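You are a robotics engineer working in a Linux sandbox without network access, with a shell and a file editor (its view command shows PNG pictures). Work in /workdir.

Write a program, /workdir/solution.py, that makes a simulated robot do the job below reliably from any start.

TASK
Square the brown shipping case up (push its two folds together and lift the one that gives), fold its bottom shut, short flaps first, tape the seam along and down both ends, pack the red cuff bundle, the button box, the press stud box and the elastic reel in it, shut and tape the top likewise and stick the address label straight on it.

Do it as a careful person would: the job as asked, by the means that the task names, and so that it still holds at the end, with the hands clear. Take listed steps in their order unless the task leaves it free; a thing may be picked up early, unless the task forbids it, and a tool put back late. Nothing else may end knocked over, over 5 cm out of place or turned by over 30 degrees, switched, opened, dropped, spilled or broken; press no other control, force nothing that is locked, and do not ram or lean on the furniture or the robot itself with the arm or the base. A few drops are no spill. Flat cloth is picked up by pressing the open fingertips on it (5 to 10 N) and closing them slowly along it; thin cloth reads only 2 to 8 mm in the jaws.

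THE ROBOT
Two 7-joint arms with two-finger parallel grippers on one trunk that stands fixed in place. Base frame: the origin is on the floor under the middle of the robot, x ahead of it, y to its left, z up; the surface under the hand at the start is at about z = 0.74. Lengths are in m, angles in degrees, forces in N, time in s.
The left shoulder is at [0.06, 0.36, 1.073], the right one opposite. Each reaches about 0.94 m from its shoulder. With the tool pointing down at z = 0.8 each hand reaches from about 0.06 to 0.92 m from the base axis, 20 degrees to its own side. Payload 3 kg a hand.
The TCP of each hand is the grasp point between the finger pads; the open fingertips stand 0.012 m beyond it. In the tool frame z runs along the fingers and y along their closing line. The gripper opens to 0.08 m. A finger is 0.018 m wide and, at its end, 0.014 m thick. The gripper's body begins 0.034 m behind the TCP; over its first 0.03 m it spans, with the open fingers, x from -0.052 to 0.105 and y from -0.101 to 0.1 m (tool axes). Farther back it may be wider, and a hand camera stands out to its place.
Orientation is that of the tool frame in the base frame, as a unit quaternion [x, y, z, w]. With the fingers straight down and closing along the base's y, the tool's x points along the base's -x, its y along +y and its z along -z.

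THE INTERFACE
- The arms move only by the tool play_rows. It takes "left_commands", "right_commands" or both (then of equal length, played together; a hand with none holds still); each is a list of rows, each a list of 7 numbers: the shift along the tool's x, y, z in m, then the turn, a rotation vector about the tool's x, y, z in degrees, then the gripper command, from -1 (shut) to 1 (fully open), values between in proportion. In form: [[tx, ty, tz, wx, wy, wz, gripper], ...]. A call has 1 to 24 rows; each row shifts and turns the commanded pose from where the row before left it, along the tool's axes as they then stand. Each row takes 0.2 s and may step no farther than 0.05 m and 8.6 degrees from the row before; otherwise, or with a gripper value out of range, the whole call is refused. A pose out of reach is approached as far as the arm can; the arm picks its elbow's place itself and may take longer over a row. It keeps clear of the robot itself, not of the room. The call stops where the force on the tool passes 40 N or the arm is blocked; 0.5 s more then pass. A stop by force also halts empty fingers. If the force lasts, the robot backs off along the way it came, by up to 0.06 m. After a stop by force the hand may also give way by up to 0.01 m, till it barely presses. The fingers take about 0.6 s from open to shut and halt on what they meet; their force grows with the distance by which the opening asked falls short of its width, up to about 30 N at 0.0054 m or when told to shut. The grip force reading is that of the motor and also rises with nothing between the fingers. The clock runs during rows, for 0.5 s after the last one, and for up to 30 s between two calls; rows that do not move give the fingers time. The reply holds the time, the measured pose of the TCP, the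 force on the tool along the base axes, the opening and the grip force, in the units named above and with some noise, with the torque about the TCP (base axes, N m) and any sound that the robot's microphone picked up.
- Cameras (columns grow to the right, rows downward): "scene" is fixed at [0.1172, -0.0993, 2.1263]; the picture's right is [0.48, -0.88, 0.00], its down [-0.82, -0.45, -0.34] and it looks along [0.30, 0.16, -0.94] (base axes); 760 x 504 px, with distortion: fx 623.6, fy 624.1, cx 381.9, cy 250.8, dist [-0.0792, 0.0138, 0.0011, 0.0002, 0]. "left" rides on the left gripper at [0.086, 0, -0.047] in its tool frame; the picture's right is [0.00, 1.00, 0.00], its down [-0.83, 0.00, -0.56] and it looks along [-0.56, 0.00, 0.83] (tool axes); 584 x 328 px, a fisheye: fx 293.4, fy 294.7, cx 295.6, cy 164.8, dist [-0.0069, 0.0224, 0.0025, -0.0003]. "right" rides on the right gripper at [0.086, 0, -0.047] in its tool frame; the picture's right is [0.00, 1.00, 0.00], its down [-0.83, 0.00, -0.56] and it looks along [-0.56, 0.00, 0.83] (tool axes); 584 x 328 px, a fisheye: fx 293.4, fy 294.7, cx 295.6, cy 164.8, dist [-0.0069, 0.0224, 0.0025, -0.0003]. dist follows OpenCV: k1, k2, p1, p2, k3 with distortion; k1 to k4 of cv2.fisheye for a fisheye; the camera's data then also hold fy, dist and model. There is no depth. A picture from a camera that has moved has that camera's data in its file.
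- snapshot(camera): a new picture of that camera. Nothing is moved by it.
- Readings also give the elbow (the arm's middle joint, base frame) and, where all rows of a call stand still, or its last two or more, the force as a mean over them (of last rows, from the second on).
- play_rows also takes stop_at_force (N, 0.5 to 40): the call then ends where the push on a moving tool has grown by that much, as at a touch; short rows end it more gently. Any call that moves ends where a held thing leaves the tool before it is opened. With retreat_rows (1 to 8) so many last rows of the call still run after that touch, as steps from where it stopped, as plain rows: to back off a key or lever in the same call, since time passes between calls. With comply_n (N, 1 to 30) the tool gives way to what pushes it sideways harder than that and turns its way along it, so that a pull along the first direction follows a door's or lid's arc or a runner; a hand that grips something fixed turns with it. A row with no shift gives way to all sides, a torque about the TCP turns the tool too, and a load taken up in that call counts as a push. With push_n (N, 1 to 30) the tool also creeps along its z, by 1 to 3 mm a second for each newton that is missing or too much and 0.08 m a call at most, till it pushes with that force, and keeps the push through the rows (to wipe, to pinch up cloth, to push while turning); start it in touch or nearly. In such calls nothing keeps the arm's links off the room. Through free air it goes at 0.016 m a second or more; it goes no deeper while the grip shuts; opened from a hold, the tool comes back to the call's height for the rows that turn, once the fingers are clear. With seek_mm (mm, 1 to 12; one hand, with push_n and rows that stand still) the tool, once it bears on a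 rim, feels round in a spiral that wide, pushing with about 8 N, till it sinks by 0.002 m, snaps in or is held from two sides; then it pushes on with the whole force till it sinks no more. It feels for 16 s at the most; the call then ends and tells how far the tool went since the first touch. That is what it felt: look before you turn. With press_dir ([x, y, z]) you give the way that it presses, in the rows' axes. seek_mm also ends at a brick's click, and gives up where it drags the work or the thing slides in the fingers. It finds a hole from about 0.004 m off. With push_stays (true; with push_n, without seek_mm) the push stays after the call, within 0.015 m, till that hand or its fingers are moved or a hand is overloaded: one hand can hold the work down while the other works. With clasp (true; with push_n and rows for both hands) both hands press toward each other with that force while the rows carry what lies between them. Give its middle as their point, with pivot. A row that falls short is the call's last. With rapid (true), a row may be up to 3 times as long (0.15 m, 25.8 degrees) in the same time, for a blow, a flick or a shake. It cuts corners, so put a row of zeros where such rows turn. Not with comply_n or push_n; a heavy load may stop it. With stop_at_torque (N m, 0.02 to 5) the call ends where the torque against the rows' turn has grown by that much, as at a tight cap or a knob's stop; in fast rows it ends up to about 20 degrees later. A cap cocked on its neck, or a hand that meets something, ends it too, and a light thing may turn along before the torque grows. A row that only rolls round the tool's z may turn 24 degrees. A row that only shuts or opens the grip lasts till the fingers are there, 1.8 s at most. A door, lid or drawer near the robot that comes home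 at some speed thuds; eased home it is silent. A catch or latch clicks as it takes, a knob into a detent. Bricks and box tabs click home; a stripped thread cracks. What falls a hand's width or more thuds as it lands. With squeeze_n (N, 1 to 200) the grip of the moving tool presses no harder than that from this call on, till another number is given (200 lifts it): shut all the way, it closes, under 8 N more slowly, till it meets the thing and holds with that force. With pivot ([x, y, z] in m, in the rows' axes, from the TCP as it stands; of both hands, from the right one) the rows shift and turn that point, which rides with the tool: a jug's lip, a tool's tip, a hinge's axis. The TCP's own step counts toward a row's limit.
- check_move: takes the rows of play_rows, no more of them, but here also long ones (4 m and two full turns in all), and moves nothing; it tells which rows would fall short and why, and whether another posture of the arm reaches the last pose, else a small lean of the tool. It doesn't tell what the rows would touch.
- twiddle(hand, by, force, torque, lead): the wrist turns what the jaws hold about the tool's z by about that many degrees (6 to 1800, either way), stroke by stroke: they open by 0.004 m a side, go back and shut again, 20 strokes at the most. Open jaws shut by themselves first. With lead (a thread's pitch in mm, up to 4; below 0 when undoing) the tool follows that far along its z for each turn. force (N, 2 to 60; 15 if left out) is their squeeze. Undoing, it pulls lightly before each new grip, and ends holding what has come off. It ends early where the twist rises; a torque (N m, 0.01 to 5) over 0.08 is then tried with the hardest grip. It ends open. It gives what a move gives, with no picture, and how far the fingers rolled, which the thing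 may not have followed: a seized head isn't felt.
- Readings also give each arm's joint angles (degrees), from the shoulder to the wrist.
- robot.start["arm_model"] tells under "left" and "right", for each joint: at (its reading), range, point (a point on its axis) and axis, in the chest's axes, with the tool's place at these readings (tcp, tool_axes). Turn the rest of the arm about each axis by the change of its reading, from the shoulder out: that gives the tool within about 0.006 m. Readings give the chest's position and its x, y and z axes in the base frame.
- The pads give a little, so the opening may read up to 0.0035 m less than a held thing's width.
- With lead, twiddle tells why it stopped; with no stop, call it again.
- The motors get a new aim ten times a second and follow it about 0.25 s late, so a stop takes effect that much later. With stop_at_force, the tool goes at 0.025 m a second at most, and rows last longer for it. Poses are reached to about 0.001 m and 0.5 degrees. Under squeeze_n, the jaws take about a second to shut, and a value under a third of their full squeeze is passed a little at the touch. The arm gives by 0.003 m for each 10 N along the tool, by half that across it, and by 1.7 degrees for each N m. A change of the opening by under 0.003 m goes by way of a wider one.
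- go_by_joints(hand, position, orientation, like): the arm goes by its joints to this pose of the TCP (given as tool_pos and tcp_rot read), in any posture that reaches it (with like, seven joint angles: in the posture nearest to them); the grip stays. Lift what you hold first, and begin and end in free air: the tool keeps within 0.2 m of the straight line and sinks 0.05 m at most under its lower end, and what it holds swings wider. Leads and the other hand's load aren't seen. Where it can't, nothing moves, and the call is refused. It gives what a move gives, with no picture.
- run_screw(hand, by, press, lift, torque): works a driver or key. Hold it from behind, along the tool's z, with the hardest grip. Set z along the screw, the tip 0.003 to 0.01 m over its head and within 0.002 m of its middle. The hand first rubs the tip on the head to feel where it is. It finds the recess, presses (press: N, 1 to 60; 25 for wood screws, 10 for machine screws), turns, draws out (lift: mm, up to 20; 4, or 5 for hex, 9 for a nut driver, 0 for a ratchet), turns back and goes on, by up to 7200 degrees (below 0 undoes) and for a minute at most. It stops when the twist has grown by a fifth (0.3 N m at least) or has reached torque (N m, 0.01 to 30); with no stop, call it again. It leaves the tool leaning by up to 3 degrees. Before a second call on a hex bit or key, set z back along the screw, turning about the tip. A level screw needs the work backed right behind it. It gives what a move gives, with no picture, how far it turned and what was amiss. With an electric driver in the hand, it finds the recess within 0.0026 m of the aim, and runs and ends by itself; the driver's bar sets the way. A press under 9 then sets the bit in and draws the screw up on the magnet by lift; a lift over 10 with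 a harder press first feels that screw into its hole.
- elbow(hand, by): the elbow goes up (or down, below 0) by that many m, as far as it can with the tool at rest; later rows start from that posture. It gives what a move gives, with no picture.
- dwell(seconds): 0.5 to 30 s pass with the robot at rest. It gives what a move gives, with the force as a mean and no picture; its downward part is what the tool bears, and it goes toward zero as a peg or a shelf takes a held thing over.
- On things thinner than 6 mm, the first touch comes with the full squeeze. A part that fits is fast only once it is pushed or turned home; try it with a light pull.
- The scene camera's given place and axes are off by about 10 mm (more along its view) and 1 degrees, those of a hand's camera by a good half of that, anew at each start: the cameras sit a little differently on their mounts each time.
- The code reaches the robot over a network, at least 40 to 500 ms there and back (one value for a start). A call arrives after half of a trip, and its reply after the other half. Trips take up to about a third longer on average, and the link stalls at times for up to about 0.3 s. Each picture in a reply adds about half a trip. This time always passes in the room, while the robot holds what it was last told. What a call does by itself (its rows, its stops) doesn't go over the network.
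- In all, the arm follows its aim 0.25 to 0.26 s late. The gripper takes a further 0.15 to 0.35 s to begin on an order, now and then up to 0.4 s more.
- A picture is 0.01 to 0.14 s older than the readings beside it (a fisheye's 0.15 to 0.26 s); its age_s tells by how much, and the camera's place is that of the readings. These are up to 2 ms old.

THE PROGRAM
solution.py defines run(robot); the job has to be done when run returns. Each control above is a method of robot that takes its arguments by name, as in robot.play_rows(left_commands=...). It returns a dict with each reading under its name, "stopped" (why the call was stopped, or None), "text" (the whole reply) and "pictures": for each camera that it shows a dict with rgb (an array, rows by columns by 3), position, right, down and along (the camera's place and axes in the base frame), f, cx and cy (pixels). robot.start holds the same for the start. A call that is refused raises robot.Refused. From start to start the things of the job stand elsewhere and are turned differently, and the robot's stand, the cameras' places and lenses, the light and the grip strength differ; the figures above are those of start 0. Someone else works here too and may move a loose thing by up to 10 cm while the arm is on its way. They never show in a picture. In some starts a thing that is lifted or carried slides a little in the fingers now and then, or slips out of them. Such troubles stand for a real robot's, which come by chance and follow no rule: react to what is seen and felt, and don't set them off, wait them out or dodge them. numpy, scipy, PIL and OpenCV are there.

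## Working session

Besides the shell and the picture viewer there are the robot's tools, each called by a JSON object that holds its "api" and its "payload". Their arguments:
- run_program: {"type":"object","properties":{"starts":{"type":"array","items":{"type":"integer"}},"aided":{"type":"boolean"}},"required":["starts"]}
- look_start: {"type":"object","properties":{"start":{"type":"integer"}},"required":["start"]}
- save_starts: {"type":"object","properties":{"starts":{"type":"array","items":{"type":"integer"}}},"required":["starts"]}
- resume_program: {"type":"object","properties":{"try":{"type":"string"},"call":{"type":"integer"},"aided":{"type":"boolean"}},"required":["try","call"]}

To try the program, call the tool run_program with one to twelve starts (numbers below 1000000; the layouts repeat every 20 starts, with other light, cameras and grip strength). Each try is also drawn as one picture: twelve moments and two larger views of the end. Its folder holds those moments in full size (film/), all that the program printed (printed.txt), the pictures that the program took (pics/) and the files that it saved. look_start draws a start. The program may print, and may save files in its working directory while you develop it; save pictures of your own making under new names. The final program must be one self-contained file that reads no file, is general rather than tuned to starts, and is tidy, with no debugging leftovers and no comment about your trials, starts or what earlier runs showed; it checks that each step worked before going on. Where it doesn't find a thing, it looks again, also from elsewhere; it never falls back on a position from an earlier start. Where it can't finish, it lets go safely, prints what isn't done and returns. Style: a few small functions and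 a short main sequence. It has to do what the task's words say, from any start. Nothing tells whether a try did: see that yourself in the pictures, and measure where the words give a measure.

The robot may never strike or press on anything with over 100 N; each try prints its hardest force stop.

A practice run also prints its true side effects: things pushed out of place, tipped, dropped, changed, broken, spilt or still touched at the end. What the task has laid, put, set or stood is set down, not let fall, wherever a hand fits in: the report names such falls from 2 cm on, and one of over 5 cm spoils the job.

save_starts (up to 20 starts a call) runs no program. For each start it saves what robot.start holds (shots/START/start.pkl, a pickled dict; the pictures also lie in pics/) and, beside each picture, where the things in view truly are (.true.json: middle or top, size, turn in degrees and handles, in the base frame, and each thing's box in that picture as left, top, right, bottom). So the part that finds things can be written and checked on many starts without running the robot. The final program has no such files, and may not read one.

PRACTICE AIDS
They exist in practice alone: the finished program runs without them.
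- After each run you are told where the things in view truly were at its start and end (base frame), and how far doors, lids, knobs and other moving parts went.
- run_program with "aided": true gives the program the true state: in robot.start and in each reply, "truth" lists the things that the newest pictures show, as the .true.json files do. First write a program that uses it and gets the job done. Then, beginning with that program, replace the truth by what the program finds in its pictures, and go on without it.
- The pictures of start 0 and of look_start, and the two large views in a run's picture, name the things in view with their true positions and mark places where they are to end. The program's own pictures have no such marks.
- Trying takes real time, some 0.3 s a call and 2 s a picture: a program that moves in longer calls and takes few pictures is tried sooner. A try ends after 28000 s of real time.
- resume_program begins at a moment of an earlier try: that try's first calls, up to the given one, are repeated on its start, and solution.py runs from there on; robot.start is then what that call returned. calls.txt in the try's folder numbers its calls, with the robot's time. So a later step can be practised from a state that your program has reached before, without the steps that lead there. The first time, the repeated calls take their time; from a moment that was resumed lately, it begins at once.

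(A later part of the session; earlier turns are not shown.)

{"api": "run_program", "payload": {"starts": [140,141,142,144,145,147,150,151,152,153,155,157]}}

```text
start 140: the program ran to its end; ended at 1275 s after 589 calls; force stops 0; side effects: none; picture: runs/056_start140/film.png
truly, at the start (base frame, m): brown shipping case middle [0.533, 0.014, 0.742], turned -86.0 degrees; red cuff bundle middle [0.605, 0.292, 0.762], turned -173.0 degrees; brown shipping case inside top [0.488, 0.01, 0.818], turned -86.0 degrees; button box middle [0.593, 0.42, 0.762], turned -89.0 degrees; press stud box middle [0.509, 0.412, 0.764], turned -81.0 degrees; elastic reel middle [0.52, 0.277, 0.766], turned -175.0 degrees; address label middle [0.751, -0.3, 0.815], turned -90.0 degrees; brown shipping case back wall middle [0.543, -0.136, 0.751], turned to 178.0 degrees (shut 90.0, open 0.0); brown shipping case back bottom flap middle [0.454, -0.142, 0.751], turned to 0.0 degrees (shut 90.0, open 0.0); grey trims tray middle [0.558, 0.346, 0.748], turned -175.0 degrees; brown shipping case front bottom flap middle [0.444, 0.007, 0.742], turned to 0.0 degrees (shut 90.0, open 0.0); brown shipping case left wall middle [0.53, 0.049, 0.748], turned to 2.0 degrees (shut 90.0, open 0.0); brown shipping case back top flap middle [0.632, -0.13, 0.751], turned to 0.0 degrees (shut 90.0, open 0.0); brown shipping case left bottom flap middle [0.445, 0.043, 0.748], turned to 0.0 degrees (shut 90.0, open 0.0); brown shipping case front top flap middle [0.621, 0.02, 0.742], turned to 0.0 degrees (shut 90.0, open 0.0); brown shipping case left top flap middle [0.615, 0.055, 0.748], turned to 0.0 degrees (shut 90.0, open 0.0)
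truly, at the end (base frame, m): brown shipping case middle [0.563, 0.153, 0.792], turned 15.0 degrees; address label middle [0.586, 0.115, 0.845], turned -75.0 degrees; red tape gun middle [0.542, -0.47, 0.769], turned 0.0 degrees; grey trims tray middle [0.558, 0.346, 0.748], turned -175.0 degrees
truly, parts that move: brown shipping case back wall turns from 90 (shut) to 0 (open) degrees: 178 at the start, 45 to 178 on the way, 90.1 at the end; brown shipping case back bottom flap turns from 90 (shut) to 0 (open) degrees: 0 at the start, -103.8 to 90.3 on the way, 90 at the end; brown shipping case front bottom flap turns from 90 (shut) to 0 (open) degrees: 0 at the start, -105 to 90.3 on the way, 90 at the end; brown shipping case left wall turns from 90 (shut) to 0 (open) degrees: 2 at the start, 2 to 135 on the way, 89.9 at the end; brown shipping case back top flap turns from 90 (shut) to 0 (open) degrees: 0 at the start, -116 to 90.3 on the way, 89.9 at the end; brown shipping case left bottom flap turns from 90 (shut) to 0 (open) degrees: 0 at the start, 0 to 139.6 on the way, 89.7 at the end; brown shipping case front top flap turns from 90 (shut) to 0 (open) degrees: 0 at the start, -117.4 to 90.3 on the way, 90.2 at the end; brown shipping case left top flap turns from 90 (shut) to 0 (open) degrees: 0 at the start, -112.2 to 136.3 on the way, 89.9 at the end
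The case is packed, taped and labelled.

start 141: the program ran to its end; ended at 1319 s after 611 calls; force stops 0; side effects: none; picture: runs/056_start141/film.png
truly, at the start (base frame, m): brown shipping case middle [0.525, 0.005, 0.742], turned -76.0 degrees; red cuff bundle middle [0.641, 0.262, 0.762], turned -172.0 degrees; brown shipping case inside top [0.482, -0.006, 0.818], turned -76.0 degrees; button box middle [0.628, 0.389, 0.762], turned -88.0 degrees; press stud box middle [0.544, 0.381, 0.764], turned -80.0 degrees; elastic reel middle [0.556, 0.247, 0.766], turned -174.0 degrees; address label middle [0.794, -0.236, 0.815], turned -77.0 degrees; grey trims tray middle [0.593, 0.315, 0.748], turned -174.0 degrees; brown shipping case back top flap middle [0.647, -0.119, 0.751], turned to 0.0 degrees (shut 90.0, open 0.0); brown shipping case right top flap middle [0.652, -0.154, 0.744], turned to -0.0 degrees (shut 90.0, open 0.0); brown shipping case back wall middle [0.561, -0.141, 0.751], turned to 178.0 degrees (shut 90.0, open 0.0); brown shipping case right wall middle [0.569, -0.175, 0.744], turned to 2.0 degrees (shut 90.0, open 0.0); brown shipping case front top flap middle [0.611, 0.026, 0.742], turned to 0.0 degrees (shut 90.0, open 0.0); label feeder middle [0.819, -0.23, 0.777], turned -77.0 degrees; brown shipping case left top flap middle [0.599, 0.059, 0.748], turned to 0.0 degrees (shut 90.0, open 0.0); brown shipping case back bottom flap middle [0.474, -0.162, 0.751], turned to 0.0 degrees (shut 90.0, open 0.0)
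truly, at the end (base frame, m): brown shipping case middle [0.62, 0.138, 0.792], turned 0.0 degrees; red cuff bundle middle [0.688, 0.074, 0.765], turned 0.0 degrees; elastic reel middle [0.618, 0.026, 0.766], turned 135.0 degrees; address label middle [0.794, -0.236, 0.815], turned -77.0 degrees; red tape gun middle [0.555, -0.515, 0.767], turned 98.0 degrees
truly, parts that move: brown shipping case back top flap turns from 90 (shut) to 0 (open) degrees: 0 at the start, -114 to 90 on the way, 43.4 at the end; brown shipping case right top flap turns from 90 (shut) to 0 (open) degrees: -0 at the start, -111.3 to 136.4 on the way, 86.4 at the end; brown shipping case back wall turns from 90 (shut) to 0 (open) degrees: 178 at the start, 45 to 178 on the way, 90.1 at the end; brown shipping case right wall turns from 90 (shut) to 0 (open) degrees: 2 at the start, 2 to 102.1 on the way, 89.9 at the end; brown shipping case front top flap turns from 90 (shut) to 0 (open) degrees: 0 at the start, -117.6 to 86.7 on the way, 39.3 at the end; brown shipping case left top flap turns from 90 (shut) to 0 (open) degrees: 0 at the start, -110.7 to 136.4 on the way, 86.2 at the end; brown shipping case back bottom flap turns from 90 (shut) to 0 (open) degrees: 0 at the start, -102.9 to 90.3 on the way, 90 at the end; brown shipping case left wall turns from 90 (shut) to 0 (open) degrees: 2 at the start, 2 to 135 on the way, 89.9 at the end
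Trying to open the case and stand it up: the fold did not give
Trying to tape the top: stopped in row 12 (right hand): the held thing left the tool; the commanded pose is now the measured one
Trying to tape the top: I cannot find the tape gun
Trying to tape the top: I cannot find the tape gun
Trying to tape the top: I cannot find the tape gun
Trying to tape the top: I cannot find the tape gun
Not done: tape the top, stick the address label on

start 142: the program ran to its end; ended at 1371 s after 669 calls; force stops 0; side effects: none; picture: runs/056_start142/film.png
truly, at the start (base frame, m): brown shipping case middle [0.454, 0.087, 0.742], turned -54.0 degrees; red cuff bundle middle [0.48, 0.381, 0.762], turned 73.0 degrees; brown shipping case inside top [0.418, 0.061, 0.818], turned -54.0 degrees; button box middle [0.602, 0.34, 0.762], turned 157.0 degrees; press stud box middle [0.629, 0.421, 0.764], turned 165.0 degrees; elastic reel middle [0.501, 0.465, 0.766], turned 71.0 degrees; address label middle [0.713, -0.165, 0.815], turned -55.0 degrees; brown shipping case back wall middle [0.542, -0.034, 0.751], turned to 178.0 degrees (shut 90.0, open 0.0); brown shipping case back top flap middle [0.614, 0.018, 0.751], turned to 0.0 degrees (shut 90.0, open 0.0); grey trims tray middle [0.549, 0.402, 0.748], turned 71.0 degrees; brown shipping case back bottom flap middle [0.47, -0.087, 0.751], turned to 0.0 degrees (shut 90.0, open 0.0); brown shipping case front top flap middle [0.526, 0.139, 0.742], turned to 0.0 degrees (shut 90.0, open 0.0); brown shipping case left wall middle [0.434, 0.115, 0.748], turned to 2.0 degrees (shut 90.0, open 0.0); brown shipping case left top flap middle [0.502, 0.165, 0.748], turned to 0.0 degrees (shut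 90.0, open 0.0); brown shipping case front bottom flap middle [0.382, 0.035, 0.742], turned to 0.0 degrees (shut 90.0, open 0.0); brown shipping case left bottom flap middle [0.365, 0.066, 0.748], turned to 0.0 degrees (shut 90.0, open 0.0)
truly, at the end (base frame, m): brown shipping case middle [0.522, 0.077, 0.792], turned 15.0 degrees; address label middle [0.539, 0.038, 0.845], turned -75.0 degrees; red tape gun middle [0.53, -0.358, 0.769], turned 5.0 degrees; grey trims tray middle [0.549, 0.402, 0.748], turned 71.0 degrees
truly, parts that move: brown shipping case back wall turns from 90 (shut) to 0 (open) degrees: 178 at the start, 45 to 178 on the way, 90.1 at the end; brown shipping case back top flap turns from 90 (shut) to 0 (open) degrees: 0 at the start, -114.4 to 90.3 on the way, 89.9 at the end; brown shipping case back bottom flap turns from 90 (shut) to 0 (open) degrees: 0 at the start, -104.1 to 90.3 on the way, 90 at the end; brown shipping case front top flap turns from 90 (shut) to 0 (open) degrees: 0 at the start, -115.4 to 90.3 on the way, 90.2 at the end; brown shipping case left wall turns from 90 (shut) to 0 (open) degrees: 2 at the start, 2 to 135 on the way, 89.9 at the end; brown shipping case left top flap turns from 90 (shut) to 0 (open) degrees: 0 at the start, -111.1 to 136.4 on the way, 89.9 at the end; brown shipping case front bottom flap turns from 90 (shut) to 0 (open) degrees: 0 at the start, -103.5 to 90.3 on the way, 90 at the end; brown shipping case left bottom flap turns from 90 (shut) to 0 (open) degrees: 0 at the start, 0 to 139 on the way, 89.7 at the end
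Trying to pack the elastic reel: stopped in row 7 (left hand): the held thing left the tool; the commanded pose is now the measured one
Trying to tape the top: stopped in row 5 (right hand): the held thing left the tool; the commanded pose is now the measured one
The case is packed, taped and labelled.

start 144: the program ran to its end; ended at 1375 s after 616 calls; force stops 0; side effects: none; picture: runs/056_start144/film.png
truly, at the start (base frame, m): brown shipping case middle [0.559, -0.027, 0.742], turned -106.0 degrees; red cuff bundle middle [0.593, 0.218, 0.762], turned 156.0 degrees; brown shipping case inside top [0.516, -0.014, 0.818], turned -106.0 degrees; button box middle [0.65, 0.332, 0.762], turned -120.0 degrees; press stud box middle [0.574, 0.37, 0.764], turned -112.0 degrees; elastic reel middle [0.513, 0.25, 0.766], turned 154.0 degrees; address label middle [0.716, -0.27, 0.815], turned -69.0 degrees; brown shipping case back top flap middle [0.602, -0.196, 0.751], turned to 0.0 degrees (shut 90.0, open 0.0); label feeder middle [0.74, -0.26, 0.777], turned -69.0 degrees; brown shipping case front top flap middle [0.644, -0.052, 0.742], turned to 0.0 degrees (shut 90.0, open 0.0); brown shipping case left top flap middle [0.65, -0.017, 0.748], turned to 0.0 degrees (shut 90.0, open 0.0); grey trims tray middle [0.581, 0.288, 0.748], turned 154.0 degrees; brown shipping case back wall middle [0.517, -0.171, 0.751], turned to 178.0 degrees (shut 90.0, open 0.0); brown shipping case left wall middle [0.568, 0.007, 0.748], turned to 2.0 degrees (shut 90.0, open 0.0); brown shipping case left bottom flap middle [0.487, 0.031, 0.748], turned to 0.0 degrees (shut 90.0, open 0.0); shipping case leaflet middle [0.871, 0.06, 0.873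], turned -84.0 degrees
truly, at the end (base frame, m): brown shipping case middle [0.562, -0.144, 0.792], turned -165.0 degrees; address label middle [0.539, -0.033, 0.845], turned -75.0 degrees; red tape gun middle [0.513, -0.464, 0.769], turned 2.0 degrees
truly, parts that move: brown shipping case back top flap turns from 90 (shut) to 0 (open) degrees: 0 at the start, -113.7 to 90.3 on the way, 90.1 at the end; brown shipping case front top flap turns from 90 (shut) to 0 (open) degrees: 0 at the start, -119.2 to 90.3 on the way, 90.1 at the end; brown shipping case left top flap turns from 90 (shut) to 0 (open) degrees: 0 at the start, -110.9 to 136.4 on the way, 89.8 at the end; brown shipping case back wall turns from 90 (shut) to 0 (open) degrees: 178 at the start, 45 to 178 on the way, 90.1 at the end; brown shipping case left wall turns from 90 (shut) to 0 (open) degrees: 2 at the start, 2 to 135 on the way, 89.9 at the end; brown shipping case left bottom flap turns from 90 (shut) to 0 (open) degrees: 0 at the start, 0 to 140.4 on the way, 89.7 at the end; brown shipping case front bottom flap turns from 90 (shut) to 0 (open) degrees: 0 at the start, -103.9 to 90.3 on the way, 90 at the end; brown shipping case back bottom flap turns from 90 (shut) to 0 (open) degrees: 0 at the start, -103.6 to 90.3 on the way, 90 at the end
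Trying to tape the top: stopped in row 8 (right hand): the held thing left the tool; the commanded pose is now the measured one
The case is packed, taped and labelled.

start 145: the program ran to its end; ended at 1263 s after 595 calls; force stops 0; side effects: none; picture: runs/056_start145/film.png
truly, at the start (base frame, m): brown shipping case middle [0.459, -0.061, 0.742], turned -95.0 degrees; red cuff bundle middle [0.417, 0.316, 0.762], turned -4.0 degrees; brown shipping case inside top [0.414, -0.057, 0.818], turned -95.0 degrees; button box middle [0.403, 0.189, 0.762], turned 80.0 degrees; press stud box middle [0.488, 0.18, 0.764], turned 88.0 degrees; elastic reel middle [0.503, 0.314, 0.766], turned -6.0 degrees; address label middle [0.744, -0.197, 0.815], turned -90.0 degrees; brown shipping case back top flap middle [0.535, -0.218, 0.751], turned to 0.0 degrees (shut 90.0, open 0.0); brown shipping case back wall middle [0.447, -0.21, 0.751], turned to 178.0 degrees (shut 90.0, open 0.0); grey trims tray middle [0.452, 0.254, 0.748], turned -6.0 degrees; brown shipping case back bottom flap middle [0.358, -0.203, 0.751], turned to 0.0 degrees (shut 90.0, open 0.0); brown shipping case front top flap middle [0.547, -0.068, 0.742], turned to 0.0 degrees (shut 90.0, open 0.0); brown shipping case left top flap middle [0.546, -0.033, 0.748], turned to 0.0 degrees (shut 90.0, open 0.0); brown shipping case left wall middle [0.461, -0.026, 0.748], turned to 2.0 degrees (shut 90.0, open 0.0); red tape gun middle [0.535, -0.403, 0.769], turned -6.0 degrees; brown shipping case front bottom flap middle [0.37, -0.054, 0.742], turned to 0.0 degrees (shut 90.0, open 0.0)
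truly, at the end (base frame, m): brown shipping case middle [0.563, -0.134, 0.792], turned -165.0 degrees; address label middle [0.541, -0.022, 0.845], turned -75.0 degrees; red tape gun middle [0.534, -0.411, 0.769], turned -6.0 degrees
truly, parts that move: brown shipping case back top flap turns from 90 (shut) to 0 (open) degrees: 0 at the start, -115.6 to 90.3 on the way, 90.2 at the end; brown shipping case back wall turns from 90 (shut) to 0 (open) degrees: 178 at the start, 45 to 178 on the way, 90.1 at the end; brown shipping case back bottom flap turns from 90 (shut) to 0 (open) degrees: 0 at the start, -104.5 to 90.3 on the way, 90 at the end; brown shipping case front top flap turns from 90 (shut) to 0 (open) degrees: 0 at the start, -115.8 to 90.3 on the way, 90.1 at the end; brown shipping case left top flap turns from 90 (shut) to 0 (open) degrees: 0 at the start, -111.3 to 136.4 on the way, 89.9 at the end; brown shipping case left wall turns from 90 (shut) to 0 (open) degrees: 2 at the start, 2 to 135 on the way, 89.9 at the end; brown shipping case front bottom flap turns from 90 (shut) to 0 (open) degrees: 0 at the start, -103.6 to 90.3 on the way, 90 at the end; brown shipping case left bottom flap turns from 90 (shut) to 0 (open) degrees: 0 at the start, 0 to 142.3 on the way, 89.7 at the end
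The case is packed, taped and labelled.

start 147: the program ran to its end; ended at 1280 s after 607 calls; force stops 0; side effects: none; picture: runs/056_start147/film.png
truly, at the start (base frame, m): brown shipping case middle [0.504, -0.179, 0.742], turned -78.0 degrees; red cuff bundle middle [0.62, 0.134, 0.762], turned -101.0 degrees; brown shipping case inside top [0.461, -0.189, 0.818], turned -78.0 degrees; button box middle [0.495, 0.162, 0.762], turned -17.0 degrees; press stud box middle [0.476, 0.08, 0.764], turned -9.0 degrees; elastic reel middle [0.607, 0.048, 0.766], turned -103.0 degrees; address label middle [0.788, -0.35, 0.815], turned -97.0 degrees; brown shipping case back bottom flap middle [0.45, -0.345, 0.751], turned to 0.0 degrees (shut 90.0, open 0.0); brown shipping case back wall middle [0.537, -0.326, 0.751], turned to 178.0 degrees (shut 90.0, open 0.0); brown shipping case front bottom flap middle [0.418, -0.199, 0.742], turned to 0.0 degrees (shut 90.0, open 0.0); brown shipping case left bottom flap middle [0.414, -0.163, 0.748], turned to 0.0 degrees (shut 90.0, open 0.0); brown shipping case left wall middle [0.497, -0.145, 0.748], turned to 2.0 degrees (shut 90.0, open 0.0); brown shipping case back top flap middle [0.623, -0.307, 0.751], turned to 0.0 degrees (shut 90.0, open 0.0); brown shipping case front top flap middle [0.591, -0.16, 0.742], turned to 0.0 degrees (shut 90.0, open 0.0); brown shipping case left top flap middle [0.58, -0.127, 0.748], turned to 0.0 degrees (shut 90.0, open 0.0); grey trims tray middle [0.554, 0.106, 0.748], turned -103.0 degrees
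truly, at the end (base frame, m): brown shipping case middle [0.555, -0.226, 0.792], turned -165.0 degrees; address label middle [0.528, -0.118, 0.845], turned -75.0 degrees; red tape gun middle [0.608, -0.566, 0.769], turned 14.0 degrees
truly, parts that move: brown shipping case back bottom flap turns from 90 (shut) to 0 (open) degrees: 0 at the start, -102.9 to 90.3 on the way, 90 at the end; brown shipping case back wall turns from 90 (shut) to 0 (open) degrees: 178 at the start, 45 to 178 on the way, 90.1 at the end; brown shipping case front bottom flap turns from 90 (shut) to 0 (open) degrees: 0 at the start, -104.7 to 90.3 on the way, 90 at the end; brown shipping case left bottom flap turns from 90 (shut) to 0 (open) degrees: 0 at the start, 0 to 140.1 on the way, 89.7 at the end; brown shipping case left wall turns from 90 (shut) to 0 (open) degrees: 2 at the start, 2 to 135 on the way, 89.9 at the end; brown shipping case back top flap turns from 90 (shut) to 0 (open) degrees: 0 at the start, -119.3 to 90.3 on the way, 90 at the end; brown shipping case front top flap turns from 90 (shut) to 0 (open) degrees: 0 at the start, -113.4 to 90.3 on the way, 90.1 at the end; brown shipping case left top flap turns from 90 (shut) to 0 (open) degrees: 0 at the start, -110.8 to 136.4 on the way, 89.8 at the end
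The case is packed, taped and labelled.

start 150: the program ran to its end; ended at 1265 s after 588 calls; force stops 0; side effects: none; picture: runs/056_start150/film.png
truly, at the start (base frame, m): brown shipping case middle [0.432, -0.054, 0.742], turned -67.0 degrees; red cuff bundle middle [0.519, 0.288, 0.762], turned -114.0 degrees; brown shipping case inside top [0.391, -0.071, 0.818], turned -67.0 degrees; button box middle [0.404, 0.344, 0.762], turned -30.0 degrees; press stud box middle [0.367, 0.267, 0.764], turned -22.0 degrees; elastic reel middle [0.488, 0.208, 0.766], turned -116.0 degrees; address label middle [0.702, -0.321, 0.815], turned -95.0 degrees; brown shipping case back top flap middle [0.572, -0.157, 0.751], turned to 0.0 degrees (shut 90.0, open 0.0); grey trims tray middle [0.449, 0.276, 0.748], turned -116.0 degrees; brown shipping case right top flap middle [0.582, -0.191, 0.744], turned to -0.0 degrees (shut 90.0, open 0.0); brown shipping case back wall middle [0.49, -0.192, 0.751], turned to 178.0 degrees (shut 90.0, open 0.0); brown shipping case right wall middle [0.504, -0.224, 0.744], turned to 2.0 degrees (shut 90.0, open 0.0); brown shipping case front top flap middle [0.513, -0.019, 0.742], turned to 0.0 degrees (shut 90.0, open 0.0); brown shipping case left top flap middle [0.496, 0.012, 0.748], turned to 0.0 degrees (shut 90.0, open 0.0); shipping case leaflet middle [0.819, 0.039, 0.873], turned -100.0 degrees; label feeder middle [0.727, -0.323, 0.777], turned -95.0 degrees
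truly, at the end (base frame, m): brown shipping case middle [0.552, -0.094, 0.792], turned -165.0 degrees; address label middle [0.525, 0.016, 0.845], turned -75.0 degrees; red tape gun middle [0.488, -0.511, 0.769], turned 4.0 degrees
truly, parts that move: brown shipping case back top flap turns from 90 (shut) to 0 (open) degrees: 0 at the start, -114.1 to 90.3 on the way, 90.1 at the end; brown shipping case right top flap turns from 90 (shut) to 0 (open) degrees: -0 at the start, -112.9 to 136.4 on the way, 89.8 at the end; brown shipping case back wall turns from 90 (shut) to 0 (open) degrees: 178 at the start, 45 to 178 on the way, 90.1 at the end; brown shipping case right wall turns from 90 (shut) to 0 (open) degrees: 2 at the start, 2 to 94.1 on the way, 89.9 at the end; brown shipping case front top flap turns from 90 (shut) to 0 (open) degrees: 0 at the start, -118.2 to 90.3 on the way, 90.1 at the end; brown shipping case left top flap turns from 90 (shut) to 0 (open) degrees: 0 at the start, -112.5 to 136.4 on the way, 89.8 at the end; brown shipping case back bottom flap turns from 90 (shut) to 0 (open) degrees: 0 at the start, -102.4 to 90.3 on the way, 90 at the end; brown shipping case left wall turns from 90 (shut) to 0 (open) degrees: 2 at the start, 2 to 135 on the way, 89.9 at the end
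The case is packed, taped and labelled.

start 151: the program ran to its end; ended at 1490 s after 583 calls; force stops 0; side effects: none; picture: runs/056_start151/film.png
truly, at the start (base frame, m): brown shipping case middle [0.567, -0.063, 0.742], turned -104.0 degrees; red cuff bundle middle [0.58, 0.327, 0.762], turned -37.0 degrees; brown shipping case inside top [0.523, -0.052, 0.818], turned -104.0 degrees; button box middle [0.5, 0.227, 0.762], turned 47.0 degrees; press stud box middle [0.566, 0.174, 0.764], turned 55.0 degrees; elastic reel middle [0.651, 0.279, 0.766], turned -39.0 degrees; address label middle [0.808, -0.303, 0.815], turned -85.0 degrees; brown shipping case back wall middle [0.53, -0.209, 0.751], turned to 178.0 degrees (shut 90.0, open 0.0); brown shipping case back top flap middle [0.617, -0.23, 0.751], turned to 0.0 degrees (shut 90.0, open 0.0); brown shipping case back bottom flap middle [0.444, -0.187, 0.751], turned to 0.0 degrees (shut 90.0, open 0.0); grey trims tray middle [0.576, 0.256, 0.748], turned -39.0 degrees; brown shipping case front top flap middle [0.653, -0.085, 0.742], turned to 0.0 degrees (shut 90.0, open 0.0); brown shipping case left wall middle [0.575, -0.029, 0.748], turned to 2.0 degrees (shut 90.0, open 0.0); brown shipping case front bottom flap middle [0.48, -0.042, 0.742], turned to 0.0 degrees (shut 90.0, open 0.0); brown shipping case left top flap middle [0.657, -0.05, 0.748], turned to 0.0 degrees (shut 90.0, open 0.0); brown shipping case left bottom flap middle [0.493, -0.009, 0.748], turned to 0.0 degrees (shut 90.0, open 0.0)
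truly, at the end (base frame, m): brown shipping case middle [0.577, -0.113, 0.792], turned -165.0 degrees; address label middle [0.552, -0.002, 0.845], turned -75.0 degrees; red tape gun middle [0.574, -0.457, 0.769], turned 9.0 degrees
truly, parts that move: brown shipping case back wall turns from 90 (shut) to 0 (open) degrees: 178 at the start, 45 to 178 on the way, 90.1 at the end; brown shipping case back top flap turns from 90 (shut) to 0 (open) degrees: 0 at the start, -114.8 to 90.3 on the way, 90.1 at the end; brown shipping case back bottom flap turns from 90 (shut) to 0 (open) degrees: 0 at the start, -102.8 to 90.3 on the way, 90 at the end; brown shipping case front top flap turns from 90 (shut) to 0 (open) degrees: 0 at the start, -116.9 to 90.3 on the way, 90.1 at the end; brown shipping case left wall turns from 90 (shut) to 0 (open) degrees: 2 at the start, 2 to 135 on the way, 89.9 at the end; brown shipping case front bottom flap turns from 90 (shut) to 0 (open) degrees: 0 at the start, -105.9 to 90.3 on the way, 90 at the end; brown shipping case left top flap turns from 90 (shut) to 0 (open) degrees: 0 at the start, -111.1 to 136.5 on the way, 89.8 at the end; brown shipping case left bottom flap turns from 90 (shut) to 0 (open) degrees: 0 at the start, 0 to 142.1 on the way, 89.7 at the end
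The case is packed, taped and labelled.

start 152: the program ran to its end; ended at 1399 s after 591 calls; force stops 0; side effects: none; picture: runs/056_start152/film.png
truly, at the start (base frame, m): brown shipping case middle [0.557, 0.01, 0.742], turned -53.0 degrees; red cuff bundle middle [0.651, 0.502, 0.762], turned -79.0 degrees; brown shipping case inside top [0.522, -0.017, 0.818], turned -53.0 degrees; button box middle [0.524, 0.482, 0.762], turned 5.0 degrees; press stud box middle [0.537, 0.398, 0.764], turned 13.0 degrees; elastic reel middle [0.671, 0.418, 0.766], turned -81.0 degrees; address label middle [0.826, -0.197, 0.815], turned -55.0 degrees; brown shipping case front bottom flap middle [0.487, -0.044, 0.742], turned to 0.0 degrees (shut 90.0, open 0.0); brown shipping case left bottom flap middle [0.469, -0.013, 0.748], turned to 0.0 degrees (shut 90.0, open 0.0); brown shipping case back bottom flap middle [0.577, -0.163, 0.751], turned to 0.0 degrees (shut 90.0, open 0.0); brown shipping case left wall middle [0.536, 0.038, 0.748], turned to 2.0 degrees (shut 90.0, open 0.0); brown shipping case back wall middle [0.648, -0.109, 0.751], turned to 178.0 degrees (shut 90.0, open 0.0); brown shipping case front top flap middle [0.628, 0.064, 0.742], turned to 0.0 degrees (shut 90.0, open 0.0); brown shipping case left top flap middle [0.604, 0.089, 0.748], turned to 0.0 degrees (shut 90.0, open 0.0); grey trims tray middle [0.6, 0.451, 0.748], turned -81.0 degrees; brown shipping case back top flap middle [0.719, -0.056, 0.751], turned to 0.0 degrees (shut 90.0, open 0.0)
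truly, at the end (base frame, m): brown shipping case middle [0.587, 0.168, 0.792], turned 15.0 degrees; address label middle [0.6, 0.128, 0.845], turned -75.0 degrees; grey trims tray middle [0.6, 0.451, 0.748], turned -81.0 degrees
truly, parts that move: brown shipping case front bottom flap turns from 90 (shut) to 0 (open) degrees: 0 at the start, -104.1 to 90.3 on the way, 90 at the end; brown shipping case left bottom flap turns from 90 (shut) to 0 (open) degrees: 0 at the start, 0 to 139.2 on the way, 89.7 at the end; brown shipping case back bottom flap turns from 90 (shut) to 0 (open) degrees: 0 at the start, -103.6 to 90.3 on the way, 90 at the end; brown shipping case left wall turns from 90 (shut) to 0 (open) degrees: 2 at the start, 2 to 135 on the way, 89.9 at the end; brown shipping case back wall turns from 90 (shut) to 0 (open) degrees: 178 at the start, 45 to 178 on the way, 90.1 at the end; brown shipping case front top flap turns from 90 (shut) to 0 (open) degrees: 0 at the start, -120.3 to 90.3 on the way, 90.1 at the end; brown shipping case left top flap turns from 90 (shut) to 0 (open) degrees: 0 at the start, -111.9 to 136.4 on the way, 89.8 at the end; brown shipping case back top flap turns from 90 (shut) to 0 (open) degrees: 0 at the start, -112.3 to 90.3 on the way, 89.9 at the end
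Trying to pack the red cuff bundle: the fingers came down on something
The case is packed, taped and labelled.

start 153: the program ran to its end; ended at 1331 s after 593 calls; force stops 0; side effects: none; picture: runs/056_start153/film.png
truly, at the start (base frame, m): brown shipping case middle [0.603, -0.004, 0.742], turned -72.0 degrees; red cuff bundle middle [0.703, 0.306, 0.762], turned -95.0 degrees; brown shipping case inside top [0.56, -0.017, 0.818], turned -72.0 degrees; button box middle [0.576, 0.322, 0.762], turned -11.0 degrees; press stud box middle [0.565, 0.238, 0.764], turned -3.0 degrees; elastic reel middle [0.699, 0.22, 0.766], turned -97.0 degrees; address label middle [0.916, -0.2, 0.815], turned -56.0 degrees; brown shipping case back wall middle [0.648, -0.146, 0.751], turned to 178.0 degrees (shut 90.0, open 0.0); brown shipping case back top flap middle [0.733, -0.119, 0.751], turned to 0.0 degrees (shut 90.0, open 0.0); brown shipping case back bottom flap middle [0.564, -0.173, 0.751], turned to 0.0 degrees (shut 90.0, open 0.0); brown shipping case front top flap middle [0.688, 0.023, 0.742], turned to 0.0 degrees (shut 90.0, open 0.0); grey trims tray middle [0.64, 0.272, 0.748], turned -97.0 degrees; brown shipping case left wall middle [0.592, 0.03, 0.748], turned to 2.0 degrees (shut 90.0, open 0.0); brown shipping case left top flap middle [0.673, 0.056, 0.748], turned to 0.0 degrees (shut 90.0, open 0.0); brown shipping case front bottom flap middle [0.518, -0.03, 0.742], turned to 0.0 degrees (shut 90.0, open 0.0); brown shipping case left bottom flap middle [0.511, 0.004, 0.748], turned to 0.0 degrees (shut 90.0, open 0.0)
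truly, at the end (base frame, m): brown shipping case middle [0.591, 0.096, 0.792], turned 15.0 degrees; address label middle [0.606, 0.059, 0.845], turned -75.0 degrees
truly, parts that move: brown shipping case back wall turns from 90 (shut) to 0 (open) degrees: 178 at the start, 45.2 to 178 on the way, 90.1 at the end; brown shipping case back top flap turns from 90 (shut) to 0 (open) degrees: 0 at the start, -115.6 to 90.3 on the way, 89.8 at the end; brown shipping case back bottom flap turns from 90 (shut) to 0 (open) degrees: 0 at the start, -103.1 to 90.3 on the way, 90 at the end; brown shipping case front top flap turns from 90 (shut) to 0 (open) degrees: 0 at the start, -114.4 to 90.3 on the way, 90.2 at the end; brown shipping case left wall turns from 90 (shut) to 0 (open) degrees: 2 at the start, 2 to 134.8 on the way, 89.9 at the end; brown shipping case left top flap turns from 90 (shut) to 0 (open) degrees: 0 at the start, -110.5 to 136.4 on the way, 89.9 at the end; brown shipping case front bottom flap turns from 90 (shut) to 0 (open) degrees: 0 at the start, -104.7 to 90.3 on the way, 90 at the end; brown shipping case left bottom flap turns from 90 (shut) to 0 (open) degrees: 0 at the start, 0 to 138.9 on the way, 89.7 at the end
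The case is packed, taped and labelled.

start 155: the program ran to its end; ended at 1298 s after 557 calls; force stops 0; side effects: none; picture: runs/056_start155/film.png
truly, at the start (base frame, m): brown shipping case middle [0.522, 0.045, 0.742], turned -101.0 degrees; red cuff bundle middle [0.519, 0.424, 0.762], turned 75.0 degrees; brown shipping case inside top [0.478, 0.054, 0.818], turned -101.0 degrees; button box middle [0.642, 0.388, 0.762], turned 159.0 degrees; press stud box middle [0.666, 0.469, 0.764], turned 167.0 degrees; elastic reel middle [0.537, 0.509, 0.766], turned 73.0 degrees; address label middle [0.853, -0.194, 0.815], turned -78.0 degrees; brown shipping case back wall middle [0.494, -0.102, 0.751], turned to 178.0 degrees (shut 90.0, open 0.0); brown shipping case back bottom flap middle [0.407, -0.085, 0.751], turned to 0.0 degrees (shut 90.0, open 0.0); brown shipping case back top flap middle [0.581, -0.119, 0.751], turned to 0.0 degrees (shut 90.0, open 0.0); brown shipping case front bottom flap middle [0.435, 0.062, 0.742], turned to 0.0 degrees (shut 90.0, open 0.0); brown shipping case left wall middle [0.529, 0.08, 0.748], turned to 2.0 degrees (shut 90.0, open 0.0); brown shipping case left bottom flap middle [0.445, 0.096, 0.748], turned to 0.0 degrees (shut 90.0, open 0.0); brown shipping case front top flap middle [0.609, 0.029, 0.742], turned to 0.0 degrees (shut 90.0, open 0.0); brown shipping case left top flap middle [0.612, 0.064, 0.748], turned to 0.0 degrees (shut 90.0, open 0.0); grey trims tray middle [0.587, 0.448, 0.748], turned 73.0 degrees
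truly, at the end (base frame, m): brown shipping case middle [0.579, 0.141, 0.792], turned 15.0 degrees; address label middle [0.593, 0.104, 0.845], turned -75.0 degrees; grey trims tray middle [0.587, 0.448, 0.748], turned 73.0 degrees; red tape gun middle [0.607, -0.359, 0.769], turned 26.0 degrees
truly, parts that move: brown shipping case back wall turns from 90 (shut) to 0 (open) degrees: 178 at the start, 45 to 178 on the way, 90.1 at the end; brown shipping case back bottom flap turns from 90 (shut) to 0 (open) degrees: 0 at the start, -102.4 to 90.3 on the way, 90 at the end; brown shipping case back top flap turns from 90 (shut) to 0 (open) degrees: 0 at the start, -116.9 to 90.3 on the way, 89.8 at the end; brown shipping case front bottom flap turns from 90 (shut) to 0 (open) degrees: 0 at the start, -105.6 to 90.3 on the way, 90 at the end; brown shipping case left wall turns from 90 (shut) to 0 (open) degrees: 2 at the start, 2 to 135 on the way, 89.9 at the end; brown shipping case left bottom flap turns from 90 (shut) to 0 (open) degrees: 0 at the start, 0 to 140.4 on the way, 89.7 at the end; brown shipping case front top flap turns from 90 (shut) to 0 (open) degrees: 0 at the start, -114.1 to 90.3 on the way, 90.2 at the end; brown shipping case left top flap turns from 90 (shut) to 0 (open) degrees: 0 at the start, -112.4 to 136.4 on the way, 89.9 at the end
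The case is packed, taped and labelled.

start 157: the program ran to its end; ended at 1449 s after 683 calls; force stops 0; side effects: none; picture: runs/056_start157/film.png
truly, at the start (base frame, m): brown shipping case middle [0.414, 0.015, 0.742], turned -87.0 degrees; red cuff bundle middle [0.425, 0.416, 0.762], turned -11.0 degrees; brown shipping case inside top [0.37, 0.013, 0.818], turned -87.0 degrees; button box middle [0.396, 0.291, 0.762], turned 73.0 degrees; press stud box middle [0.479, 0.272, 0.764], turned 81.0 degrees; elastic reel middle [0.51, 0.404, 0.766], turned -13.0 degrees; address label middle [0.746, -0.107, 0.815], turned -119.0 degrees; brown shipping case back top flap middle [0.51, -0.131, 0.751], turned to 0.0 degrees (shut 90.0, open 0.0); brown shipping case back wall middle [0.422, -0.135, 0.751], turned to 178.0 degrees (shut 90.0, open 0.0); brown shipping case front top flap middle [0.503, 0.019, 0.742], turned to 0.0 degrees (shut 90.0, open 0.0); brown shipping case left top flap middle [0.498, 0.054, 0.748], turned to 0.0 degrees (shut 90.0, open 0.0); grey trims tray middle [0.453, 0.35, 0.748], turned -13.0 degrees; brown shipping case left wall middle [0.413, 0.05, 0.748], turned to 2.0 degrees (shut 90.0, open 0.0); brown shipping case back bottom flap middle [0.333, -0.139, 0.751], turned to 0.0 degrees (shut 90.0, open 0.0); brown shipping case front bottom flap middle [0.326, 0.011, 0.742], turned to 0.0 degrees (shut 90.0, open 0.0); brown shipping case left bottom flap middle [0.328, 0.046, 0.748], turned to 0.0 degrees (shut 90.0, open 0.0)
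truly, at the end (base frame, m): brown shipping case middle [0.558, 0.021, 0.792], turned -165.0 degrees; address label middle [0.519, 0.127, 0.845], turned -75.0 degrees; red tape gun middle [0.462, -0.357, 0.769], turned -7.0 degrees; grey trims tray middle [0.453, 0.35, 0.748], turned -13.0 degrees
truly, parts that move: brown shipping case back top flap turns from 90 (shut) to 0 (open) degrees: 0 at the start, -116.4 to 90.3 on the way, 90.3 at the end; brown shipping case back wall turns from 90 (shut) to 0 (open) degrees: 178 at the start, 45 to 178 on the way, 90.1 at the end; brown shipping case front top flap turns from 90 (shut) to 0 (open) degrees: 0 at the start, -115.2 to 90.3 on the way, 90.1 at the end; brown shipping case left top flap turns from 90 (shut) to 0 (open) degrees: 0 at the start, -110.1 to 136.4 on the way, 90 at the end; brown shipping case left wall turns from 90 (shut) to 0 (open) degrees: 2 at the start, 2 to 135 on the way, 89.9 at the end; brown shipping case back bottom flap turns from 90 (shut) to 0 (open) degrees: 0 at the start, -102.6 to 90.3 on the way, 90 at the end; brown shipping case front bottom flap turns from 90 (shut) to 0 (open) degrees: 0 at the start, -105.6 to 90.3 on the way, 90 at the end; brown shipping case left bottom flap turns from 90 (shut) to 0 (open) degrees: 0 at the start, 0 to 140.7 on the way, 89.7 at the end
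Trying to tape the bottom: the tape did not go down the end
The case is packed, taped and labelled.
```

```bash
cd /workdir; for s in 141 142 144; do echo == $s; n=$(grep -n "held thing left" runs/056_start$s/trace.txt | grep "right hand" | head -1 | cut -d: -f2 | cut -d' ' -f1); ./show 056_start$s $((n-9)) $((n+2)) 230; done; python t_hold.py 056
```

```text
== 141
459 1098s confirm:973 r [ .534 -.468 .836] F[ .6 -.3 -.7] T.03 g.0518 m30
460 snap right ['confirm:973'] 
461 1102s take_gun:1380 r [ .534 -.47 .768] F[-.7 . .7] T.05 g.0518 m33
462 1104s take_gun:1381 r [ .532 -.47 .76 ] F[ .2 . -.6] T.06 g.0518 m33
463 1106s jaws:490 r [ .532 -.47 .76 ] F[ .4 -1.1 -.4] T.09 g.0217 m33
464 1109s jaws:490 r [ .532 -.47 .76 ] F[-1.3 -.3 1.5] T.03 g.026 m33
465 1110s take_gun:1385 r [ .532 -.47 .756] F[-.4 -.1 -.3] T.02 g.026 m34
466 1112s jaws:490 r [ .533 -.47 .756] F[-.1 .8 -.1] T.08 g.022 m34
467 1114s take_gun:1387 r [ .533 -.47 .786] F[ 1.2 1.4 -3.7] T.30 g.022 m32
468 1118s take_gun:1388 r [ .533 -.472 1.133] F[1.4 .2 .1] T.03 g.0002 m46 heard: thud stopped in row 12 (right hand): the held thing left the tool; the commanded pose is now the measured one
469 1120s by_joints:533 l [.62 .195 1.11 ] F[-.3 .2 .5] T.08 g.0797 m65
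470 1123s by_joints:533 r [ .619 -.074 1.11 ] F[-.3 .2 -.2] T.04 g.0002 m63
== 142
528 1119s roll:1456 r [.3 .059 .852] F[-3.5 .4 -3.1] T.51 g.022 m22 heard: rip, snap, rip
529 1122s roll:1456 r [.362 .058 .941] F[-.2 . -3.1] T.24 g.0223 m24 heard: rip
530 1124s roll:1456 r [.382 .059 .956] F[-.1 .2 -4.1] T.25 g.0222 m26
531 1125s roll:1456 r [.385 .059 .957] F[-3.9 -.3 -3. ] T.67 g.0224 m27 heard: snap
532 1126s roll:1456 r [.349 .059 .961] F[ .4 -.1 -4.4] T.27 g.0224 m22
533 1128s last_end:1519 r [.407 .058 1.134] F[ .4 -1. -4.2] T.18 g.0219 m30
534 1130s rise:526 l [.606 .115 1.111] F[ .3 .3 -.3] T.02 g.0799 m58
535 1131s put_gun_back:1396 r [.407 .058 1.134] F[ .3 -.7 -4.2] T.22 g.0219 m30
536 1136s put_gun_back:1397 r [ .484 -.38 .965] F[ .4 .1 -2.9] T.29 g.0219 m20
537 1138s put_gun_back:1397 r [ .487 -.379 .806] F[-.7 -.6 2.4] T.04 g.0001 m19 stopped in row 5 (right hand): the held thing left the tool; the commanded pose is now the measured one
538 1140s let_go:1121 r [ .48 -.379 .853] F[ 1. . -.4] T.05 g.0001 m17
539 1142s rise:526 r [ .481 -.38 1.11 ] F[ . -.4 -.9] T.03 g.0001 m31
== 144
419 993s confirm:973 r [ .464 -.481 .835] F[-.9 .6 .3] T.04 g.0519 m18
420 snap right ['confirm:973'] 
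421 997s take_gun:1380 r [ .465 -.48 .767] F[ .2 .6 -1. ] T.04 g.0519 m21
422 998s take_gun:1381 r [ .465 -.48 .76 ] F[.4 .8 .2] T.02 g.0519 m22
423 1001s jaws:490 r [ .465 -.48 .76 ] F[-1.1 1.1 1.1] T.33 g.0216 m22
424 1003s jaws:490 r [ .465 -.48 .76 ] F[.7 .2 .7] T.04 g.0259 m22
425 1004s take_gun:1385 r [ .466 -.482 .755] F[.2 .2 2. ] T.04 g.0259 m22
426 1007s jaws:490 r [ .465 -.48 .756] F[-.1 .5 2.7] T.27 g.0219 m22
427 1009s take_gun:1387 r [ .465 -.48 .785] F[-.8 -.2 -3.7] T.31 g.0219 m20
428 1011s take_gun:1388 r [ .466 -.479 .967] F[-.7 .2 1.3] T.05 g.0 m20 stopped in row 8 (right hand): the held thing left the tool; the commanded pose is now the measured one
429 1013s rise:526 r [ .467 -.48 1.108] F[ . -.7 -.4] T.05 g.0 m32
430 1015s by_joints:533 r [ .626 -.134 1.11 ] F[-.3 -.6 .1] T.01 g.0 m66
056_140 bot 90 88 44 dz 0.2 F [-1.7  1.1 19.1] gap 78.5 | wall F1.9 tw 0 | [2, 5]  off -8 | last 1 off -9 
056_140 top 90 85 41 dz 0.0 F [-0.1  3.  18.3] gap 78.5 | wall F1.5 tw 1.5 | [2, 5]  off -8 | last 3 off -7 cut
056_141 bot 89 84 45 dz 0.3 F [-3.8  1.7 18.3] gap 78.1 | wall F2.9 tw 1.5 | [2, 4]  off -7 | last 1 off -9 cut
056_142 bot 89 84 44 dz 0.2 F [-3.3  1.4 17.7] gap 78.7 | wall F3.0 tw 1.5 | [2, 5]  off -9 | last 1 off -12 cut
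056_142 top 90 84 44 dz -0.1 F [-1.   1.4 19.3] gap 78.6 | wall F2.6 tw 1.5 | [2, 5]  off -10 | last 3 off -11 cut
056_144 bot 90 84 46 dz 0.4 F [-0.4  0.6 18.6] gap 78.8 | wall F2.9 tw 1.5 | [2, 5]  off -6 | last 1 off -9 cut
056_144 top 90 85 45 dz -0.1 F [-3.9  2.3 19. ] gap 79.0 | wall F3.7 tw 1.5 | [2, 5]  off -5 | last 3 off -9 cut
056_145 bot 90 84 47 dz 0.3 F [-1.8  1.1 20.6] gap 78.2 | wall F2.7 tw 3 | [2, 5]  off -5 | last 1 off -7 
056_145 top 90 84 43 dz -0.3 F [-0.4  0.8 19.6] gap 78.5 | wall F1.9 tw 1.5 | [2, 5]  off -8 | last 3 off -10 cut
056_147 bot 88 85 44 dz 0.3 F [-0.6  0.  18.7] gap 78.7 | wall F1.8 tw 5 | [2, 5]  off -7 | last 1 off -7 cut
056_147 top 90 85 45 dz -0.1 F [-3.1  3.4 19.5] gap 78.8 | wall F1.2 tw 1.5 | [2, 5]  off -8 | last 3 off -8 cut
056_150 bot 90 84 44 dz 0.4 F [-1.3  0.8 18.5] gap 78.3 | wall F2.9 tw 1.5 | [2, 5]  off -8 | last 1 off -11 
056_150 top 90 85 43 dz 0.0 F [-0.5  0.9 19.1] gap 77.9 | wall F2.2 tw 5 | [2, 5]  off -8 | last 3 off -7 cut
056_151 bot 90 84 45 dz 0.5 F [-3.5  0.8 20. ] gap 78.8 | wall F2.2 tw 1.5 | [2, 5]  off -9 | last 1 off -10 cut
056_151 top 90 84 42 dz 0.0 F [ 0.5  2.5 16. ] gap 79.0 | wall F1.4 tw 1.5 | [2, 5]  off -9 | last 2 off -11 cut
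056_152 bot 92 84 44 dz 0.3 F [-0.4  1.9 17.8] gap 79.0 | wall F1.3 tw 1.5 | [2, 5]  off -5 | last 1 off -6 
056_152 top 90 84 42 dz -0.1 F [ 0.6 -0.1 20.1] gap 78.3 | wall F2.4 tw 1.5 | [2, 5]  off -3 | last 3 off -6 cut
056_153 bot 90 84 45 dz 0.4 F [-2.   0.4 19. ] gap 78.7 | wall F3.6 tw 0 | [2, 4]  off -9 | last 1 off -12 cut
056_153 top 90 85 43 dz -0.1 F [-4.4  2.  18.9] gap 78.5 | wall F2.3 tw 0 | [2, 5]  off -11 | last 3 off -14 cut
056_155 bot 89 84 45 dz 0.4 F [ 1.   0.3 17. ] gap 78.1 | wall F1.9 tw 1.5 | [2, 5]  off -6 | last 2 off -8 
056_155 top 89 85 43 dz -0.1 F [-3.8  4.  19.3] gap 78.8 | wall F3.0 tw 1.5 | [2, 5]  off -11 | last 3 off -10 cut
056_157 bot 89 83 45 dz 0.1 F [ 0.2  1.  16.8] gap 78.9 | wall F1.7 tw 1.5 | [2, 5]  off -8 | last 0 off -7 cut
056_157 bot 87 90 90 dz 0.2 F [-3.3  0.8 19. ] gap 79.6 | wall F3.4 tw 1.5 | [2, 5]  off -9 | last 1 off -11 cut
056_157 top 89 84 43 dz -0.2 F [-3.2  1.8 18.8] gap 79.0 | wall F2.8 tw 1.5 | [2, 5]  off -7 | last 2 off -9 cut
```

```bash
cd /workdir && python t_ends.py 056; cat t_ends.py | head -30
```

```text
import sys,re,glob,json,pickle
src=''.join(open(f).read() for f in sorted(glob.glob('/workdir/src/*.py')) if 'z_dev' not in f); exec(src)
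from PIL import Image,ImageDraw
rows=[]
for d in sorted(glob.glob(f'runs/{sys.argv[1]}_start*')):
    if len(sys.argv)>2 and d[-2:] not in sys.argv[2:]: continue
    tiles=[];case=None
    for l in open(d+'/log.txt'):
        if l.startswith('#'): step=int(l.split()[0][1:]); side=0
        if l.startswith('  case ['): case=spot(*map(float,re.search(r'\[(.*?)\]',l)[1].split()))
        if 'end view' in l:
            tile=np.zeros((110,100,3),np.uint8)
            if l.startswith('  end view'):
                n=int(l.split()[-1]); import pic; J=pic.load(pic.pics(d)[n])
                v=View(J,'right',.05); top=INVERTED if step==3 else UPRIGHT
                z,y=np.mgrid[-.03:.08:.001,-.05:.05:.001]; P=np.dstack([.1135+np.minimum(z,0),y,top-np.maximum(z,0)])
                tile=v.sample(v.rgb,put(case@turn(UP,side),P)); tile=np.uint8(np.clip(tile*(150/np.median(tile[...,0])),0,255))
            im=Image.fromarray(tile).resize((100,110)); ImageDraw.Draw(im).text((0,0),f"{d[-2:]}#{step}{'L' if side==0 else 'F'}"); tiles.append(np.array(im)); side+=180
    if tiles: rows.append(np.hstack(tiles+[np.zeros((110,100,3),np.uint8)]*(4-len(tiles))))
while len(rows)%3: rows.append(rows[0]*0)
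Image.fromarray(np.vstack([np.hstack(rows[i:i+3]) for i in range(0,len(rows),3)])).save('/tmp/m.png')
```

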